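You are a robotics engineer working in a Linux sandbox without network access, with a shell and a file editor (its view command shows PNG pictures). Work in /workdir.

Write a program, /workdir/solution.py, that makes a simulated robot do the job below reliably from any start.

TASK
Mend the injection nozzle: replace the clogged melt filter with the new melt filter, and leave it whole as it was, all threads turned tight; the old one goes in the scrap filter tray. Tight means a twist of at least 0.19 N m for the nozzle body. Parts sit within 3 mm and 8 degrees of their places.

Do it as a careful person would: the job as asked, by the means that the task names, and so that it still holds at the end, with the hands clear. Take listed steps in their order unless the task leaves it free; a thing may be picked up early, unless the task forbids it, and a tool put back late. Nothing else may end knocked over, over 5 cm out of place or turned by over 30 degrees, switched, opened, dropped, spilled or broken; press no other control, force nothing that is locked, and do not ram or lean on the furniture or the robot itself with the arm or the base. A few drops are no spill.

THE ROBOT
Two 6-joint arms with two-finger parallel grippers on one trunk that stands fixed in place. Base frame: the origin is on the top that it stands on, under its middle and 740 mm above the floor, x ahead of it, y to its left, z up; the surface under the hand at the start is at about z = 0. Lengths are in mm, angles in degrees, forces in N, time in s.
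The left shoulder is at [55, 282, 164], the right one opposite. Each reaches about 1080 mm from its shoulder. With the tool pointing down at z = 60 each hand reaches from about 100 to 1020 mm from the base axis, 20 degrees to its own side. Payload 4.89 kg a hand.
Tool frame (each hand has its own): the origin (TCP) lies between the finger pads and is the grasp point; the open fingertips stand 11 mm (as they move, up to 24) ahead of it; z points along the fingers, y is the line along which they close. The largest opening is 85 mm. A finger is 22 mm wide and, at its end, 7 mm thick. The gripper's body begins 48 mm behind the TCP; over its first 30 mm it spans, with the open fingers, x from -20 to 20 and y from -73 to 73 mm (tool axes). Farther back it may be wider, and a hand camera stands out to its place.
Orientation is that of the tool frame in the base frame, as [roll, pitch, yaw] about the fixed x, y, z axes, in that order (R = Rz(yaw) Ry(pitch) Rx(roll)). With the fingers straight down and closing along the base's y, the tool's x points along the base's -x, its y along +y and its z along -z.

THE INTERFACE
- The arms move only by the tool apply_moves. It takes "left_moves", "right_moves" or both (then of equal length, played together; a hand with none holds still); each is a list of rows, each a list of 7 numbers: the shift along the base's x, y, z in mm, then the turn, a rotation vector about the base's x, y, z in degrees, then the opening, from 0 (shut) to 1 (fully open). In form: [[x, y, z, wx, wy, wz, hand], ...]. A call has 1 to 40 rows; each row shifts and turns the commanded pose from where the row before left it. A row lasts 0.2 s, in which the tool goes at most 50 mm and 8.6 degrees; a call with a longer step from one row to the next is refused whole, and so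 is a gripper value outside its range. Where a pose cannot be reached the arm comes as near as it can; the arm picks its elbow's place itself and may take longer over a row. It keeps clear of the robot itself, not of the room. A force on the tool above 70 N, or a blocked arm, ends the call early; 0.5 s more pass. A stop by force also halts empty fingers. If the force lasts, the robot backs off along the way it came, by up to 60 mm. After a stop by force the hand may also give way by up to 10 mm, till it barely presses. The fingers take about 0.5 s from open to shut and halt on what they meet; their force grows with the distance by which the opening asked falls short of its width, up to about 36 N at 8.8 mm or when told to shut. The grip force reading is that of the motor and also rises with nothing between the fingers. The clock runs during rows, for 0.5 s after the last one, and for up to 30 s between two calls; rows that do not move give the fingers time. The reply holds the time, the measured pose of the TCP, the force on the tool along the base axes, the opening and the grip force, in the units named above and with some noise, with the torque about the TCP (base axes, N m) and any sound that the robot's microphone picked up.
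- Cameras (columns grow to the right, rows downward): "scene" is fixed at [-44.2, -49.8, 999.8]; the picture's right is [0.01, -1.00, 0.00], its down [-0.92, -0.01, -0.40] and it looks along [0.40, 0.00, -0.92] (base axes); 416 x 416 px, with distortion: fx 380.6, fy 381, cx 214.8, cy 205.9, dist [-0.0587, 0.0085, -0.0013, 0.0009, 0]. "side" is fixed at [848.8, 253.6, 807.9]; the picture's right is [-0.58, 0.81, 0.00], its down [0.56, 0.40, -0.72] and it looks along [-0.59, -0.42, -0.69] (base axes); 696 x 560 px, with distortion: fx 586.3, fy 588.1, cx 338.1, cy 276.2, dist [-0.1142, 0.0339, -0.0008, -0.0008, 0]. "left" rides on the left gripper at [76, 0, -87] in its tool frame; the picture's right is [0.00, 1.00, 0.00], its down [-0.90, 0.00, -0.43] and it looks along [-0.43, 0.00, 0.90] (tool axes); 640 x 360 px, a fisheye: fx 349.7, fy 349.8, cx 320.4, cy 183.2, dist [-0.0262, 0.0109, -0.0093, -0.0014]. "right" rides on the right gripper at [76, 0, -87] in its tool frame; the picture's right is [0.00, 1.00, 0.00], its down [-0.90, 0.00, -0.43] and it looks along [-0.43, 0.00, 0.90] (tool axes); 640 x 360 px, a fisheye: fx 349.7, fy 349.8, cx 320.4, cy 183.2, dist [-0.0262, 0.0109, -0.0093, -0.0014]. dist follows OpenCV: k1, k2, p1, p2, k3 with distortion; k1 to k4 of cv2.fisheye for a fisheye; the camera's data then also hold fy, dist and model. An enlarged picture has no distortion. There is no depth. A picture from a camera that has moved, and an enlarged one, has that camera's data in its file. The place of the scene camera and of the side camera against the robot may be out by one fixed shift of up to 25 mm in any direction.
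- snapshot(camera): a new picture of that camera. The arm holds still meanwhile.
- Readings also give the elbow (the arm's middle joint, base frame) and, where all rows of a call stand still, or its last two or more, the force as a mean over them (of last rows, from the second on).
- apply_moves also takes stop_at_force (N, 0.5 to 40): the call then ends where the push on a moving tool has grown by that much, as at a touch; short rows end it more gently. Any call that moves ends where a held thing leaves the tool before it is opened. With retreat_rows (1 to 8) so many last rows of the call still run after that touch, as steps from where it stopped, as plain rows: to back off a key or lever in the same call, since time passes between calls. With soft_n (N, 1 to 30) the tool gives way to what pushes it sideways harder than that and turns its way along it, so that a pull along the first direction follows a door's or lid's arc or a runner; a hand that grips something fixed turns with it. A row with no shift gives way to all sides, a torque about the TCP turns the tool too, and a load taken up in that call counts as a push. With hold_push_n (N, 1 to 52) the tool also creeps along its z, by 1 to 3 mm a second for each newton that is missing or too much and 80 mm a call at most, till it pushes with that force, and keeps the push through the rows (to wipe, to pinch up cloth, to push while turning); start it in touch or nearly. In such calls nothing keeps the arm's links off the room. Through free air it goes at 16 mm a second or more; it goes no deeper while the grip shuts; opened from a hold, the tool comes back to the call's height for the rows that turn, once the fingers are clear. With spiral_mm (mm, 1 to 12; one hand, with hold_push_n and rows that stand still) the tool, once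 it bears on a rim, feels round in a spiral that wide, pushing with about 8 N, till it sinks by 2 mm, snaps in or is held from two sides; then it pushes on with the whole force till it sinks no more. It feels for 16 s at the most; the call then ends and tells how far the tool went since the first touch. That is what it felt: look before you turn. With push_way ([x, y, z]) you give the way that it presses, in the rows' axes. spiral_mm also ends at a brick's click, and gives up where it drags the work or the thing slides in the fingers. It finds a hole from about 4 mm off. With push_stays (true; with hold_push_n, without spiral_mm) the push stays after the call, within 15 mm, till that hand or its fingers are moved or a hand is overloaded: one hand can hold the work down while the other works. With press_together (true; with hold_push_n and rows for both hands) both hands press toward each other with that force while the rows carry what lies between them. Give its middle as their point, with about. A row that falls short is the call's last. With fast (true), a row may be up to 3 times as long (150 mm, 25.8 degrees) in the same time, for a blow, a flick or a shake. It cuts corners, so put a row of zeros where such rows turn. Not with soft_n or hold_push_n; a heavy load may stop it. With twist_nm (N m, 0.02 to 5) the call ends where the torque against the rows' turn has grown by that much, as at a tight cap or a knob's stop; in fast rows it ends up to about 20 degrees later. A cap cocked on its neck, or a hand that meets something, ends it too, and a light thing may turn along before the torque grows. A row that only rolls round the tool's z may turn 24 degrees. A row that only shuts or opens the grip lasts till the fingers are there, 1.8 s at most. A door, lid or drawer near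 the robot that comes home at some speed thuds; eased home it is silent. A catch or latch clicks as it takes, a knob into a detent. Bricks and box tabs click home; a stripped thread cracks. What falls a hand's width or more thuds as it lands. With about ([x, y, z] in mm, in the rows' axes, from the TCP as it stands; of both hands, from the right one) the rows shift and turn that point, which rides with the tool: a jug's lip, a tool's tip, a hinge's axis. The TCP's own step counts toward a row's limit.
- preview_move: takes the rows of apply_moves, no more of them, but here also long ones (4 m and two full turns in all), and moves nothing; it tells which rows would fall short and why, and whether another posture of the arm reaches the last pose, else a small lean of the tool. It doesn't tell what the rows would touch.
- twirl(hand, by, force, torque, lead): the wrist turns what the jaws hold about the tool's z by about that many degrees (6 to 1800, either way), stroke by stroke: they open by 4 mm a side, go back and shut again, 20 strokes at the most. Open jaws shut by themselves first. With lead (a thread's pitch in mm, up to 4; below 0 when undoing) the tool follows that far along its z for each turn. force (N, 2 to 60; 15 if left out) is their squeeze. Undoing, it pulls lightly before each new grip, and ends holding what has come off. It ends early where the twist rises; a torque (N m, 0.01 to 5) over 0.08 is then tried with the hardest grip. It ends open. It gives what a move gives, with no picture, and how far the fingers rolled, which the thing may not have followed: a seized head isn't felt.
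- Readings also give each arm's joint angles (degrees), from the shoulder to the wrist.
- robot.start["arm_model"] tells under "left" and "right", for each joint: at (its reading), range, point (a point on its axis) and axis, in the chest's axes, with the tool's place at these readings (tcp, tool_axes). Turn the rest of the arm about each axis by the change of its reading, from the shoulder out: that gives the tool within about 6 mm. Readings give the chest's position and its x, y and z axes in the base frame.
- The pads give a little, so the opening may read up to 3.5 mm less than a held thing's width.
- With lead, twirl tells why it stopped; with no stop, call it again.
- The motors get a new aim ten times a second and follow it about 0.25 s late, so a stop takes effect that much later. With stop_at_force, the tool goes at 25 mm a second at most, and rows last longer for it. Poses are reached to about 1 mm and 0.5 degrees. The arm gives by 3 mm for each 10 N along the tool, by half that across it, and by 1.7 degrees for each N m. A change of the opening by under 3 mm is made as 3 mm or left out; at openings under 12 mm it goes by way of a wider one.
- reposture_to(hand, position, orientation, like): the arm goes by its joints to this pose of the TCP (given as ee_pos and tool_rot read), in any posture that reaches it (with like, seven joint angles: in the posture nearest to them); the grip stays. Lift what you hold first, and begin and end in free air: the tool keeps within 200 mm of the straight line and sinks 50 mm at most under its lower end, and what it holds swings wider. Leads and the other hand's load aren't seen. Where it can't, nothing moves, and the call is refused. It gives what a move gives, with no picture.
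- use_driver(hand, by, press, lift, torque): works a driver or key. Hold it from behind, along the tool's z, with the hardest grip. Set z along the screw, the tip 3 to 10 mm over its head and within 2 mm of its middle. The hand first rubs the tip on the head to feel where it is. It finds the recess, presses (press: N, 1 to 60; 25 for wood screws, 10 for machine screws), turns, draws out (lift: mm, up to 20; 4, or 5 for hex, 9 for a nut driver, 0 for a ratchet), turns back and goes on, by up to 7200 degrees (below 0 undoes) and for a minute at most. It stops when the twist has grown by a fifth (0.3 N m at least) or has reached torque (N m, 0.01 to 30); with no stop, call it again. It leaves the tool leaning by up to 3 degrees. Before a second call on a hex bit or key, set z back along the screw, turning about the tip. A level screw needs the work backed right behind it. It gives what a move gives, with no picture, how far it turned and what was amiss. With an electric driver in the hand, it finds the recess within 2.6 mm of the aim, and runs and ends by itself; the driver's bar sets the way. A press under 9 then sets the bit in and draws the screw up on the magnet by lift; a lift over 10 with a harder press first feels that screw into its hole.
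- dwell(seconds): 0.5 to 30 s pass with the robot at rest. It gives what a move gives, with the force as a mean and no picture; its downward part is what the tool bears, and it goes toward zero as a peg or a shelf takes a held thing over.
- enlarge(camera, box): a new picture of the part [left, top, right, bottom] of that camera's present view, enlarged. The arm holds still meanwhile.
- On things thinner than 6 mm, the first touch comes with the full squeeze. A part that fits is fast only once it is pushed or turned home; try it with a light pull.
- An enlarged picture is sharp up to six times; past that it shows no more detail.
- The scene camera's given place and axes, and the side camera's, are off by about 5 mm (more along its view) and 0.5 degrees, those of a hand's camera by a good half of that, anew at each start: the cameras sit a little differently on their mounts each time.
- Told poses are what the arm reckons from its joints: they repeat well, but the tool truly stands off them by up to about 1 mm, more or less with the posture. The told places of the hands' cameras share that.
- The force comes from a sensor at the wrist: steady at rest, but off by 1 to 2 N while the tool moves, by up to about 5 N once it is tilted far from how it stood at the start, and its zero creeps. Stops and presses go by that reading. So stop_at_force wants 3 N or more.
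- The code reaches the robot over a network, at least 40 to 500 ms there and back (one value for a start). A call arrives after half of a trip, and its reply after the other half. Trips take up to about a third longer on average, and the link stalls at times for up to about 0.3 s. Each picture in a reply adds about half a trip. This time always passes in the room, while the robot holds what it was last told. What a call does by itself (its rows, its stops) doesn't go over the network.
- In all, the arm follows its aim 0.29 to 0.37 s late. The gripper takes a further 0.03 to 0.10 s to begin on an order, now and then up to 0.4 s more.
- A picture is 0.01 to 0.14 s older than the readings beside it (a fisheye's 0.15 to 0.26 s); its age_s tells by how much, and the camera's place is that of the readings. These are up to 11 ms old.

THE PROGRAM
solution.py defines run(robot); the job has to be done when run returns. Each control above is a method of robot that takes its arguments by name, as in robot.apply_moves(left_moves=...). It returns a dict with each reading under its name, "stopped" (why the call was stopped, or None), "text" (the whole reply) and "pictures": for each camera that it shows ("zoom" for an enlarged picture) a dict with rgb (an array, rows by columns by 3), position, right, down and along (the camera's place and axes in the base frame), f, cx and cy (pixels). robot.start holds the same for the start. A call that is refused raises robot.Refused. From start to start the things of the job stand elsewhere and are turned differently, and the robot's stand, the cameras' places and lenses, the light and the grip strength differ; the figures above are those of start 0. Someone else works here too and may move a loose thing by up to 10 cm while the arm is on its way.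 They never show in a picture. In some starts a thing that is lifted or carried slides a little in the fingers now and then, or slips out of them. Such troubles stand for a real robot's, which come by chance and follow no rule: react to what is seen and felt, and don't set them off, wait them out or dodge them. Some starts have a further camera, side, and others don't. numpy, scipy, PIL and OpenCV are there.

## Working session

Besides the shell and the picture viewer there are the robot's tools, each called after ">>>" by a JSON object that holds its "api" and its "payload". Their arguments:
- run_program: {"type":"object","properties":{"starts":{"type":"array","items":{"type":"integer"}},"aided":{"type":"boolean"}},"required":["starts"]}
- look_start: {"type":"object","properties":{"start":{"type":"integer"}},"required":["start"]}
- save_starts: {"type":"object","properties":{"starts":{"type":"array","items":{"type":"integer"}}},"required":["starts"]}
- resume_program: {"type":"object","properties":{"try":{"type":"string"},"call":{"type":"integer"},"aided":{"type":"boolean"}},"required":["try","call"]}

Start 0 reads:
time: 0.0
left_ee_pos: [594.0, 266.3, 332.4]
left_tool_rot: [-180.0, 0.1, 180.0]
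left_wrist_force: [0.0, 0.0, 0.0]
left_wrist_torque: [0.0, 0.0, 0.0]
left_width: 85.2
left_grip_force: 0.1
left_joint angles: [2.1, 6.3, 0.0, 85.4, 91.9, 90.0, 2.1]
left_elbow: [107.0, 410.8, 586.0]
right_ee_pos: [619.3, -292.0, 323.6]
right_tool_rot: [-180.0, 0.0, -180.0]
right_wrist_force: [0.0, 0.0, 0.0]
right_wrist_torque: [0.0, 0.0, 0.0]
right_width: 85.2
right_grip_force: 0.1
right_joint angles: [-0.6, 9.0, 0.0, 83.6, 92.7, 90.0, -0.6]
right_elbow: [127.0, -413.9, 584.0]
chest position: [0.0, -0.1, 164.0]
chest axes: [[1.0, -0.0004, 0.0], [0.0004, 1.0, 0.0], [0.0, 0.0, 1.0]]
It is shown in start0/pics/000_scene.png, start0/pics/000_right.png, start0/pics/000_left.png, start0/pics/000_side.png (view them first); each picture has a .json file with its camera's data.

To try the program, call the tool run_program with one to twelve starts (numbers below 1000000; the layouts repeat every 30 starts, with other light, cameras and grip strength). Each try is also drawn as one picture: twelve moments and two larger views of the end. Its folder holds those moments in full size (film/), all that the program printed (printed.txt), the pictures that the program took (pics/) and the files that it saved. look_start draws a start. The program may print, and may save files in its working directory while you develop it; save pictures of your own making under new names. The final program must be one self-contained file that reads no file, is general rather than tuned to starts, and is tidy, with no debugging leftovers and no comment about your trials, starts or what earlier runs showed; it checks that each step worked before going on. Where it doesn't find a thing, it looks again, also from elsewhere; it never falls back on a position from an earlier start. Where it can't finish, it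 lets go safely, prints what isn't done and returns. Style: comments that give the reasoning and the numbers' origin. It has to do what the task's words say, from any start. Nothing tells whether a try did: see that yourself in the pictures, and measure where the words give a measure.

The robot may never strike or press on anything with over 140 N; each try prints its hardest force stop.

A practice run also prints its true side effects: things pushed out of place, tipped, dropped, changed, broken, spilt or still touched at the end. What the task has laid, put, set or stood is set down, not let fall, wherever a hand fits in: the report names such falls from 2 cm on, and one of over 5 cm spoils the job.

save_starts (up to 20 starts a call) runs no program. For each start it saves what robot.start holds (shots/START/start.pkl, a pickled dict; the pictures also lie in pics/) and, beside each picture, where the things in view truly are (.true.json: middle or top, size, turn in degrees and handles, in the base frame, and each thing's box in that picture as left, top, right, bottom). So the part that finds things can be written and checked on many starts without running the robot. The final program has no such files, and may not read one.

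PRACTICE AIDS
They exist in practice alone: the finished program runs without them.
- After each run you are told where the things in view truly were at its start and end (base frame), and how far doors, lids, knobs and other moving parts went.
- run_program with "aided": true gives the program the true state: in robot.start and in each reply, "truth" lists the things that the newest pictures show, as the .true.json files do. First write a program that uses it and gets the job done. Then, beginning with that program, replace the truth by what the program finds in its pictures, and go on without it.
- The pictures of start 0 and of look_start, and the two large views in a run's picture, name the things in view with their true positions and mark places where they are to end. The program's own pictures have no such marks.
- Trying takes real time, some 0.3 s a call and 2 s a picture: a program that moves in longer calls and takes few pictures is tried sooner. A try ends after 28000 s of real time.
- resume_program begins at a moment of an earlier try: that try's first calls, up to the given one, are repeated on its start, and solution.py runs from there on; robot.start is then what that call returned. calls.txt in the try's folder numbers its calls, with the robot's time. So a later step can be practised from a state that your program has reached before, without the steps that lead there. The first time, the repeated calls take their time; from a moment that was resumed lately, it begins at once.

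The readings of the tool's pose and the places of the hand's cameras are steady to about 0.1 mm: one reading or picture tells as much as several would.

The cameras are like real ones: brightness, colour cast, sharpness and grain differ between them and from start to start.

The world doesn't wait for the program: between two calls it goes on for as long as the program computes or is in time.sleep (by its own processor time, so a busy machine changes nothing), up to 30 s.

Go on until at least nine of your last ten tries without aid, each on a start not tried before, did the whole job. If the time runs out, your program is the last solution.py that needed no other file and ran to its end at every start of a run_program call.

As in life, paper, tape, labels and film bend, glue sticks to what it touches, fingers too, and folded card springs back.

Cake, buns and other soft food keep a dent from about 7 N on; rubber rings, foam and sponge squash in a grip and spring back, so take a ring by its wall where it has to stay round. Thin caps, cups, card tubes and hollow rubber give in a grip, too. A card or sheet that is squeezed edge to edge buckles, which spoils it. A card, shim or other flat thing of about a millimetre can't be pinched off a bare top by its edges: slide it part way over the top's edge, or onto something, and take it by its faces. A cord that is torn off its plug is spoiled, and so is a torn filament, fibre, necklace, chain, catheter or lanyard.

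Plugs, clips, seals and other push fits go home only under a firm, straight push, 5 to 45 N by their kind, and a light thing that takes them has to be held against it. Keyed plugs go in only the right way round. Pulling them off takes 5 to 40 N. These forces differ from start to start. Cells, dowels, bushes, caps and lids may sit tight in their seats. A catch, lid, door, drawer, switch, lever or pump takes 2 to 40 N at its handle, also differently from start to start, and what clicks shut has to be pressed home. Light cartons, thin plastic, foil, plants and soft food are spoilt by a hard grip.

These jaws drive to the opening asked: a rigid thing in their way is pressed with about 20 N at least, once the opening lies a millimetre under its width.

```bash
cd /workdir; ls -laR . | head -50; for f in start0/pics/*.json; do echo $f; cat $f; echo; done; nproc; free -g; python3 -V
```

```text
.:
total 16
drwxr-xr-x  4 agent agent 4096 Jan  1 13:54 .
drwxr-xr-x 22 root  root  4096 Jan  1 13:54 ..
drwxr-xr-x  2 agent agent 4096 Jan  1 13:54 pics
drwxr-xr-x  3 agent agent 4096 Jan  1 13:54 start0

./pics:
total 8
drwxr-xr-x 2 agent agent 4096 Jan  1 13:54 .
drwxr-xr-x 4 agent agent 4096 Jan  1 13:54 ..

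./start0:
total 12
drwxr-xr-x 3 agent agent 4096 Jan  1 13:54 .
drwxr-xr-x 4 agent agent 4096 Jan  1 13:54 ..
drwxr-xr-x 2 agent agent 4096 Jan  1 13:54 pics

./start0/pics:
total 1336
drwxr-xr-x 2 agent agent   4096 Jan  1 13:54 .
drwxr-xr-x 3 agent agent   4096 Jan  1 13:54 ..
-rw-r--r-- 1 agent agent    270 Jan  1  1970 000_left.json
-rw-r--r-- 1 agent agent 275633 Jan  1  1970 000_left.png
-rw-r--r-- 1 agent agent    272 Jan  1  1970 000_right.json
-rw-r--r-- 1 agent agent 328345 Jan  1  1970 000_right.png
-rw-r--r-- 1 agent agent    274 Jan  1  1970 000_scene.json
-rw-r--r-- 1 agent agent 263088 Jan  1  1970 000_scene.png
-rw-r--r-- 1 agent agent    275 Jan  1  1970 000_side.json
-rw-r--r-- 1 agent agent 466627 Jan  1  1970 000_side.png
start0/pics/000_left.json
{"position": [517.9, 266.9, 419.6], "right": [-0.0006, 1.0, -0.0011], "down": [0.9019, 0.0011, 0.432], "along": [0.432, -0.0007, -0.9019], "f": 349.7, "cx": 320.4, "cy": 183.2, "fy": 349.8, "dist": [-0.0262, 0.0109, -0.0093, -0.0014], "model": "fisheye", "age_s": 0.201}
start0/pics/000_right.json
{"position": [543.4, -292.3, 409.6], "right": [-0.0007, 1.0, -0.001], "down": [0.9022, 0.0011, 0.4313], "along": [0.4313, -0.0006, -0.9022], "f": 349.7, "cx": 320.4, "cy": 183.2, "fy": 349.8, "dist": [-0.0262, 0.0109, -0.0093, -0.0014], "model": "fisheye", "age_s": 0.197}
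start0/pics/000_scene.json
{"position": [-44.2, -49.8, 999.8], "right": [0.0115, -0.9999, 0.0], "down": [-0.9162, -0.0105, -0.4006], "along": [0.4006, 0.0046, -0.9162], "f": 380.6, "cx": 214.8, "cy": 205.9, "fy": 381.0, "dist": [-0.0587, 0.0085, -0.0013, 0.0009, 0], "model": "radial", "age_s": 0.072}
start0/pics/000_side.json
{"position": [848.8, 253.6, 807.9], "right": [-0.5818, 0.8133, 0.0], "down": [0.5624, 0.4023, -0.7225], "along": [-0.5876, -0.4203, -0.6914], "f": 586.3, "cx": 338.1, "cy": 276.2, "fy": 588.1, "dist": [-0.1142, 0.0339, -0.0008, -0.0008, 0], "model": "radial", "age_s": 0.088}
2
               total        used        free      shared  buff/cache   available
Mem:               3           0           3           0           0           3
Swap:              0           0           0
Python 3.13.15
```

View /workdir/start0/pics/000_scene.png

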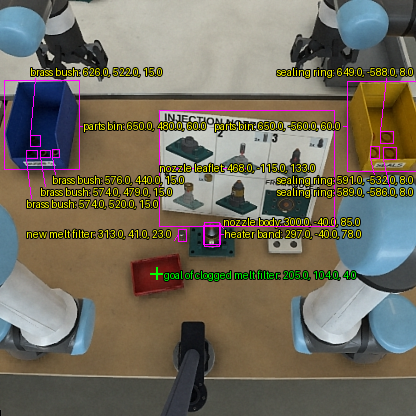

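View /workdir/start0/pics/000_right.png

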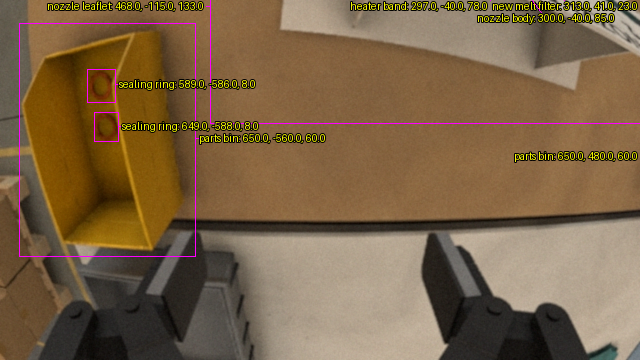

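View /workdir/start0/pics/000_left.png

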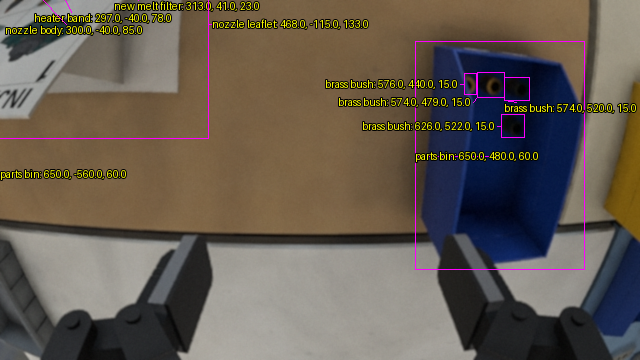

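View /workdir/start0/pics/000_side.png

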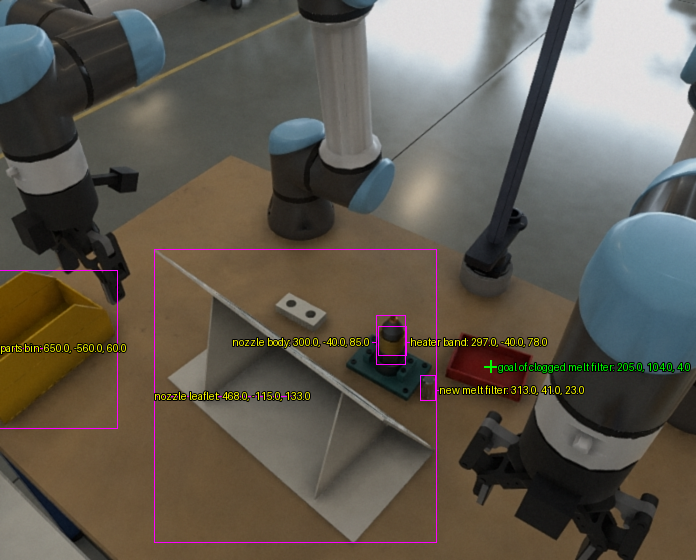

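>>> {"api": "save_starts", "payload": {"starts": [0,1,2,3,4,5,6,7,8,9,10,11,12,13,14,15,16,17,18,19]}}

```text
shots/0: start.pkl, pics/000_scene.true.json, pics/000_right.true.json, pics/000_left.true.json, pics/000_side.true.json
shots/1: start.pkl, pics/000_scene.true.json, pics/000_right.true.json, pics/000_left.true.json, pics/000_side.true.json
shots/2: start.pkl, pics/000_scene.true.json, pics/000_right.true.json, pics/000_left.true.json, pics/000_side.true.json
shots/3: start.pkl, pics/000_scene.true.json, pics/000_right.true.json, pics/000_left.true.json, pics/000_side.true.json
shots/4: start.pkl, pics/000_scene.true.json, pics/000_right.true.json, pics/000_left.true.json, pics/000_side.true.json
shots/5: start.pkl, pics/000_scene.true.json, pics/000_right.true.json, pics/000_left.true.json, pics/000_side.true.json
shots/6: start.pkl, pics/000_scene.true.json, pics/000_right.true.json, pics/000_left.true.json, pics/000_side.true.json
shots/7: start.pkl, pics/000_scene.true.json, pics/000_right.true.json, pics/000_left.true.json, pics/000_side.true.json
shots/8: start.pkl, pics/000_scene.true.json, pics/000_right.true.json, pics/000_left.true.json, pics/000_side.true.json
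shots/9: start.pkl, pics/000_scene.true.json, pics/000_right.true.json, pics/000_left.true.json, pics/000_side.true.json
shots/10: start.pkl, pics/000_scene.true.json, pics/000_right.true.json, pics/000_left.true.json, pics/000_side.true.json
shots/11: start.pkl, pics/000_scene.true.json, pics/000_right.true.json, pics/000_left.true.json, pics/000_side.true.json
shots/12: start.pkl, pics/000_scene.true.json, pics/000_right.true.json, pics/000_left.true.json, pics/000_side.true.json
shots/13: start.pkl, pics/000_scene.true.json, pics/000_right.true.json, pics/000_left.true.json, pics/000_side.true.json
shots/14: start.pkl, pics/000_scene.true.json, pics/000_right.true.json, pics/000_left.true.json, pics/000_side.true.json
shots/15: start.pkl, pics/000_scene.true.json, pics/000_right.true.json, pics/000_left.true.json, pics/000_side.true.json
shots/16: start.pkl, pics/000_scene.true.json, pics/000_right.true.json, pics/000_left.true.json, pics/000_side.true.json
shots/17: start.pkl, pics/000_scene.true.json, pics/000_right.true.json, pics/000_left.true.json, pics/000_side.true.json
shots/18: start.pkl, pics/000_scene.true.json, pics/000_right.true.json, pics/000_left.true.json, pics/000_side.true.json
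shots/19: start.pkl, pics/000_scene.true.json, pics/000_right.true.json, pics/000_left.true.json, pics/000_side.true.json
```

```bash
cd /workdir; ls -R shots | head -40; cat shots/0/pics/*scene*.true.json; python3 -c "
import pickle
d=pickle.load(open('shots/0/start.pkl','rb'))
for k,v in d.items():
    if k=='pictures': print(k,{a:list(b.keys()) for a,b in v.items()})
    else: print(k,repr(v))
"
```

```text
shots:
0
1
10
11
12
13
14
15
16
17
18
19
2
3
4
5
6
7
8
9

shots/0:
pics
start.pkl

shots/0/pics:
000_left.json
000_left.png
000_left.true.json
000_right.json
000_right.png
000_right.true.json
000_scene.json
000_scene.png
000_scene.true.json
000_side.json
000_side.png
000_side.true.json

{"time_s": 0.0, "things": [{"name": "new melt filter", "centre": [313.0, 41.0, 23.0], "size": [18.0, 18.0, 46.0], "yaw": -177.0, "tilt": 0, "foot_top_z": [0.0, 46.0], "box": [178, 229, 186, 241]}, {"name": "heater band", "centre": [297.0, -40.0, 78.0], "size": [43.0, 48.0, 32.0], "yaw": -90.0, "tilt": 0, "foot_top_z": [62.0, 94.0], "box": [203, 225, 220, 244]}, {"name": "nozzle body", "centre": [300.0, -40.0, 85.0], "size": [41.0, 47.0, 90.0], "yaw": -90.0, "tilt": 0, "foot_top_z": [40.0, 130.0], "box": [204, 222, 219, 246]}, {"name": "scrap", "top": [205.0, 104.0, 4.0], "size": [118.0, 78.0], "yaw": -79.0}, {"name": "nozzle leaflet", "centre": [468.0, -115.0, 133.0], "size": [420.0, 193.0, 265.0], "yaw": -96.0, "tilt": 0, "foot_top_z": [0.0, 265.0], "box": [159, 110, 334, 226]}, {"name": "brass bush", "centre": [576.0, 440.0, 15.0], "size": [22.0, 22.0, 22.0], "yaw": 180.0, "tilt": 0, "foot_top_z": [4.0, 26.0], "box": [52, 149, 59, 157]}, {"name": "parts bin", "centre": [650.0, 480.0, 60.0], "size": [150.0, 240.0, 120.0], "yaw": -89.0, "tilt": 0, "foot_top_z": [0.0, 120.0], "box":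 [4, 80, 79, 169]}, {"name": "brass bush", "centre": [574.0, 479.0, 15.0], "size": [22.0, 22.0, 22.0], "yaw": 180.0, "tilt": 0, "foot_top_z": [4.0, 26.0], "box": [40, 150, 50, 157]}, {"name": "parts bin", "centre": [650.0, -560.0, 60.0], "size": [150.0, 240.0, 120.0], "yaw": -89.0, "tilt": 0, "foot_top_z": [0.0, 120.0], "box": [347, 81, 424, 171]}, {"name": "sealing ring", "centre": [591.0, -532.0, 8.0], "size": [41.0, 39.0, 7.0], "yaw": 180.0, "tilt": 0, "foot_top_z": [4.0, 11.0], "box": [370, 146, 379, 158]}, {"name": "brass bush", "centre": [574.0, 520.0, 15.0], "size": [22.0, 22.0, 22.0], "yaw": 180.0, "tilt": 0, "foot_top_z": [4.0, 26.0], "box": [26, 150, 37, 158]}, {"name": "brass bush", "centre": [626.0, 522.0, 15.0], "size": [22.0, 22.0, 22.0], "yaw": 180.0, "tilt": 0, "foot_top_z": [4.0, 26.0], "box": [30, 135, 40, 146]}, {"name": "sealing ring", "centre": [589.0, -586.0, 8.0], "size": [41.0, 39.0, 7.0], "yaw": 180.0, "tilt": 0, "foot_top_z": [4.0, 11.0], "box": [383, 147, 396, 159]}, {"name": "sealing ring", "centre": [649.0, -588.0, 8.0], "size": [41.0, 39.0, 7.0], "yaw": 180.0, "tilt": 0, "foot_top_z": [4.0, 11.0], "box": [380, 131, 393, 143]}]}stopped None
text 'time: 0.0\nleft_ee_pos: [594.0, 266.3, 332.4]\nleft_tool_rot: [-180.0, 0.1, 180.0]\nleft_wrist_force: [0.0, 0.0, 0.0]\nleft_wrist_torque: [0.0, 0.0, 0.0]\nleft_width: 85.2\nleft_grip_force: 0.1\nleft_joint angles: [2.1, 6.3, 0.0, 85.4, 91.9, 90.0, 2.1]\nleft_elbow: [107.0, 410.8, 586.0]\nright_ee_pos: [619.3, -292.0, 323.6]\nright_tool_rot: [-180.0, 0.0, -180.0]\nright_wrist_force: [0.0, 0.0, 0.0]\nright_wrist_torque: [0.0, 0.0, 0.0]\nright_width: 85.2\nright_grip_force: 0.1\nright_joint angles: [-0.6, 9.0, 0.0, 83.6, 92.7, 90.0, -0.6]\nright_elbow: [127.0, -413.9, 584.0]\nchest position: [0.0, -0.1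, 164.0]\nchest axes: [[1.0, -0.0004, 0.0], [0.0004, 1.0, 0.0], [0.0, 0.0, 1.0]]'
time 0.0
left_ee_pos [594.0, 266.3, 332.4]
left_tool_rot [-180.0, 0.1, 180.0]
left_wrist_force [0.0, 0.0, 0.0]
left_wrist_torque [0.0, 0.0, 0.0]
left_width 85.2
left_grip_force 0.1
left_joint angles [2.1, 6.3, 0.0, 85.4, 91.9, 90.0, 2.1]
left_elbow [107.0, 410.8, 586.0]
right_ee_pos [619.3, -292.0, 323.6]
right_tool_rot [-180.0, 0.0, -180.0]
right_wrist_force [0.0, 0.0, 0.0]
right_wrist_torque [0.0, 0.0, 0.0]
right_width 85.2
right_grip_force 0.1
right_joint angles [-0.6, 9.0, 0.0, 83.6, 92.7, 90.0, -0.6]
right_elbow [127.0, -413.9, 584.0]
chest position [0.0, -0.1, 164.0]
chest axes [[1.0, -0.0004, 0.0], [0.0004, 1.0, 0.0], [0.0, 0.0, 1.0]]
pictures {'scene': ['position', 'right', 'down', 'along', 'f', 'cx', 'cy', 'fy', 'dist', 'model', 'age_s', 'rgb'], 'right': ['position', 'right', 'down', 'along', 'f', 'cx', 'cy', 'fy', 'dist', 'model', 'age_s', 'rgb'], 'left': ['position', 'right', 'down', 'along', 'f', 'cx', 'cy', 'fy', 'dist', 'model', 'age_s', 'rgb'], 'side': ['position', 'right', 'down', 'along', 'f', 'cx', 'cy', 'fy', 'dist', 'model', 'age_s', 'rgb']}
arm_model {'left': {'at': [2.08, 6.34, 0.0, 85.44, 91.85, 90.0, 2.08], 'range': [[-170.0, 170.0], [-95.0, 112.0], [0.0, 0.0], [2.0, 164.0], [-66.0, 273.0], [-170.0, 170.0], [-175.0, 175.0]], 'point': [[60.0, 420.0, 0.0], [55.0, 282.1, 0.0], [55.0, 282.1, 0.0], [106.7, 411.3, 422.4], [498.2, 397.1, 410.2], [493.6, 270.2, 410.2], [593.6, 266.5, 310.3]], 'axis': [[0.0, 0.0, -1.0], [0.0363, 0.9993, 0.0], [0.0, 0.0, 0.0], [0.0363, 0.9993, 0.0], [-0.0363, -0.9993, 0.0], [0.9993, -0.0363, 0.0012], [-0.0012, 0.0, 1.0]], 'slides': [False, False, False, False, False, False, False], 'tcp': [593.8, 266.5, 168.3], 'tool_axes': [[-1.0, -0.0001, -0.0012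], [-0.0001, 1.0, 0.0], [0.0012, 0.0, -1.0]]}, 'right': {'at': [-0.6, 9.03, 0.0, 83.62, 92.68, 90.01, -0.58], 'range': [[-170.0, 170.0], [-95.0, 112.0], [0.0, 0.0], [2.0, 164.0], [-66.0, 273.0], [-170.0, 170.0], [-175.0, 175.0]], 'point': [[60.0, -420.0, 0.0], [61.4, -282.0, 0.0], [61.4, -282.0, 0.0], [126.7, -413.7, 419.8], [518.3, -417.8, 401.7], [519.6, -290.8, 401.7], [619.7, -291.8, 301.7]], 'axis': [[0.0, 0.0, 1.0], [0.0104, 0.9999, 0.0], [0.0, 0.0, 0.0], [0.0104, 0.9999, 0.0], [-0.0104, -0.9999, 0.0], [-0.9999, 0.0104, -0.0006], [0.0005, -0.0002, -1.0]], 'slides': [False, False, False, False, False, False, False], 'tcp': [619.8, -291.8, 159.7], 'tool_axes': [[-1.0, 0.0003, -0.0005], [0.0003, 1.0, -0.0002], [0.0005, -0.0002, -1.0]]}}
```

>>> {"api": "save_starts", "payload": {"starts": [20,21,22,23,24,25,26,27,28,29,30,31,32,33,34,35,36,37,38,39]}}

```text
shots/20: start.pkl, pics/000_scene.true.json, pics/000_right.true.json, pics/000_left.true.json, pics/000_side.true.json
shots/21: start.pkl, pics/000_scene.true.json, pics/000_right.true.json, pics/000_left.true.json, pics/000_side.true.json
shots/22: start.pkl, pics/000_scene.true.json, pics/000_right.true.json, pics/000_left.true.json, pics/000_side.true.json
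shots/23: start.pkl, pics/000_scene.true.json, pics/000_right.true.json, pics/000_left.true.json, pics/000_side.true.json
shots/24: start.pkl, pics/000_scene.true.json, pics/000_right.true.json, pics/000_left.true.json, pics/000_side.true.json
shots/25: start.pkl, pics/000_scene.true.json, pics/000_right.true.json, pics/000_left.true.json, pics/000_side.true.json
shots/26: start.pkl, pics/000_scene.true.json, pics/000_right.true.json, pics/000_left.true.json, pics/000_side.true.json
shots/27: start.pkl, pics/000_scene.true.json, pics/000_right.true.json, pics/000_left.true.json, pics/000_side.true.json
shots/28: start.pkl, pics/000_scene.true.json, pics/000_right.true.json, pics/000_left.true.json, pics/000_side.true.json
shots/29: start.pkl, pics/000_scene.true.json, pics/000_right.true.json, pics/000_left.true.json, pics/000_side.true.json
shots/30: start.pkl, pics/000_scene.true.json, pics/000_right.true.json, pics/000_left.true.json, pics/000_side.true.json
shots/31: start.pkl, pics/000_scene.true.json, pics/000_right.true.json, pics/000_left.true.json, pics/000_side.true.json
shots/32: start.pkl, pics/000_scene.true.json, pics/000_right.true.json, pics/000_left.true.json, pics/000_side.true.json
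shots/33: start.pkl, pics/000_scene.true.json, pics/000_right.true.json, pics/000_left.true.json, pics/000_side.true.json
shots/34: start.pkl, pics/000_scene.true.json, pics/000_right.true.json, pics/000_left.true.json, pics/000_side.true.json
shots/35: start.pkl, pics/000_scene.true.json, pics/000_right.true.json, pics/000_left.true.json, pics/000_side.true.json
shots/36: start.pkl, pics/000_scene.true.json, pics/000_right.true.json, pics/000_left.true.json, pics/000_side.true.json
shots/37: start.pkl, pics/000_scene.true.json, pics/000_right.true.json, pics/000_left.true.json, pics/000_side.true.json
shots/38: start.pkl, pics/000_scene.true.json, pics/000_right.true.json, pics/000_left.true.json, pics/000_side.true.json
shots/39: start.pkl, pics/000_scene.true.json, pics/000_right.true.json, pics/000_left.true.json, pics/000_side.true.json
```

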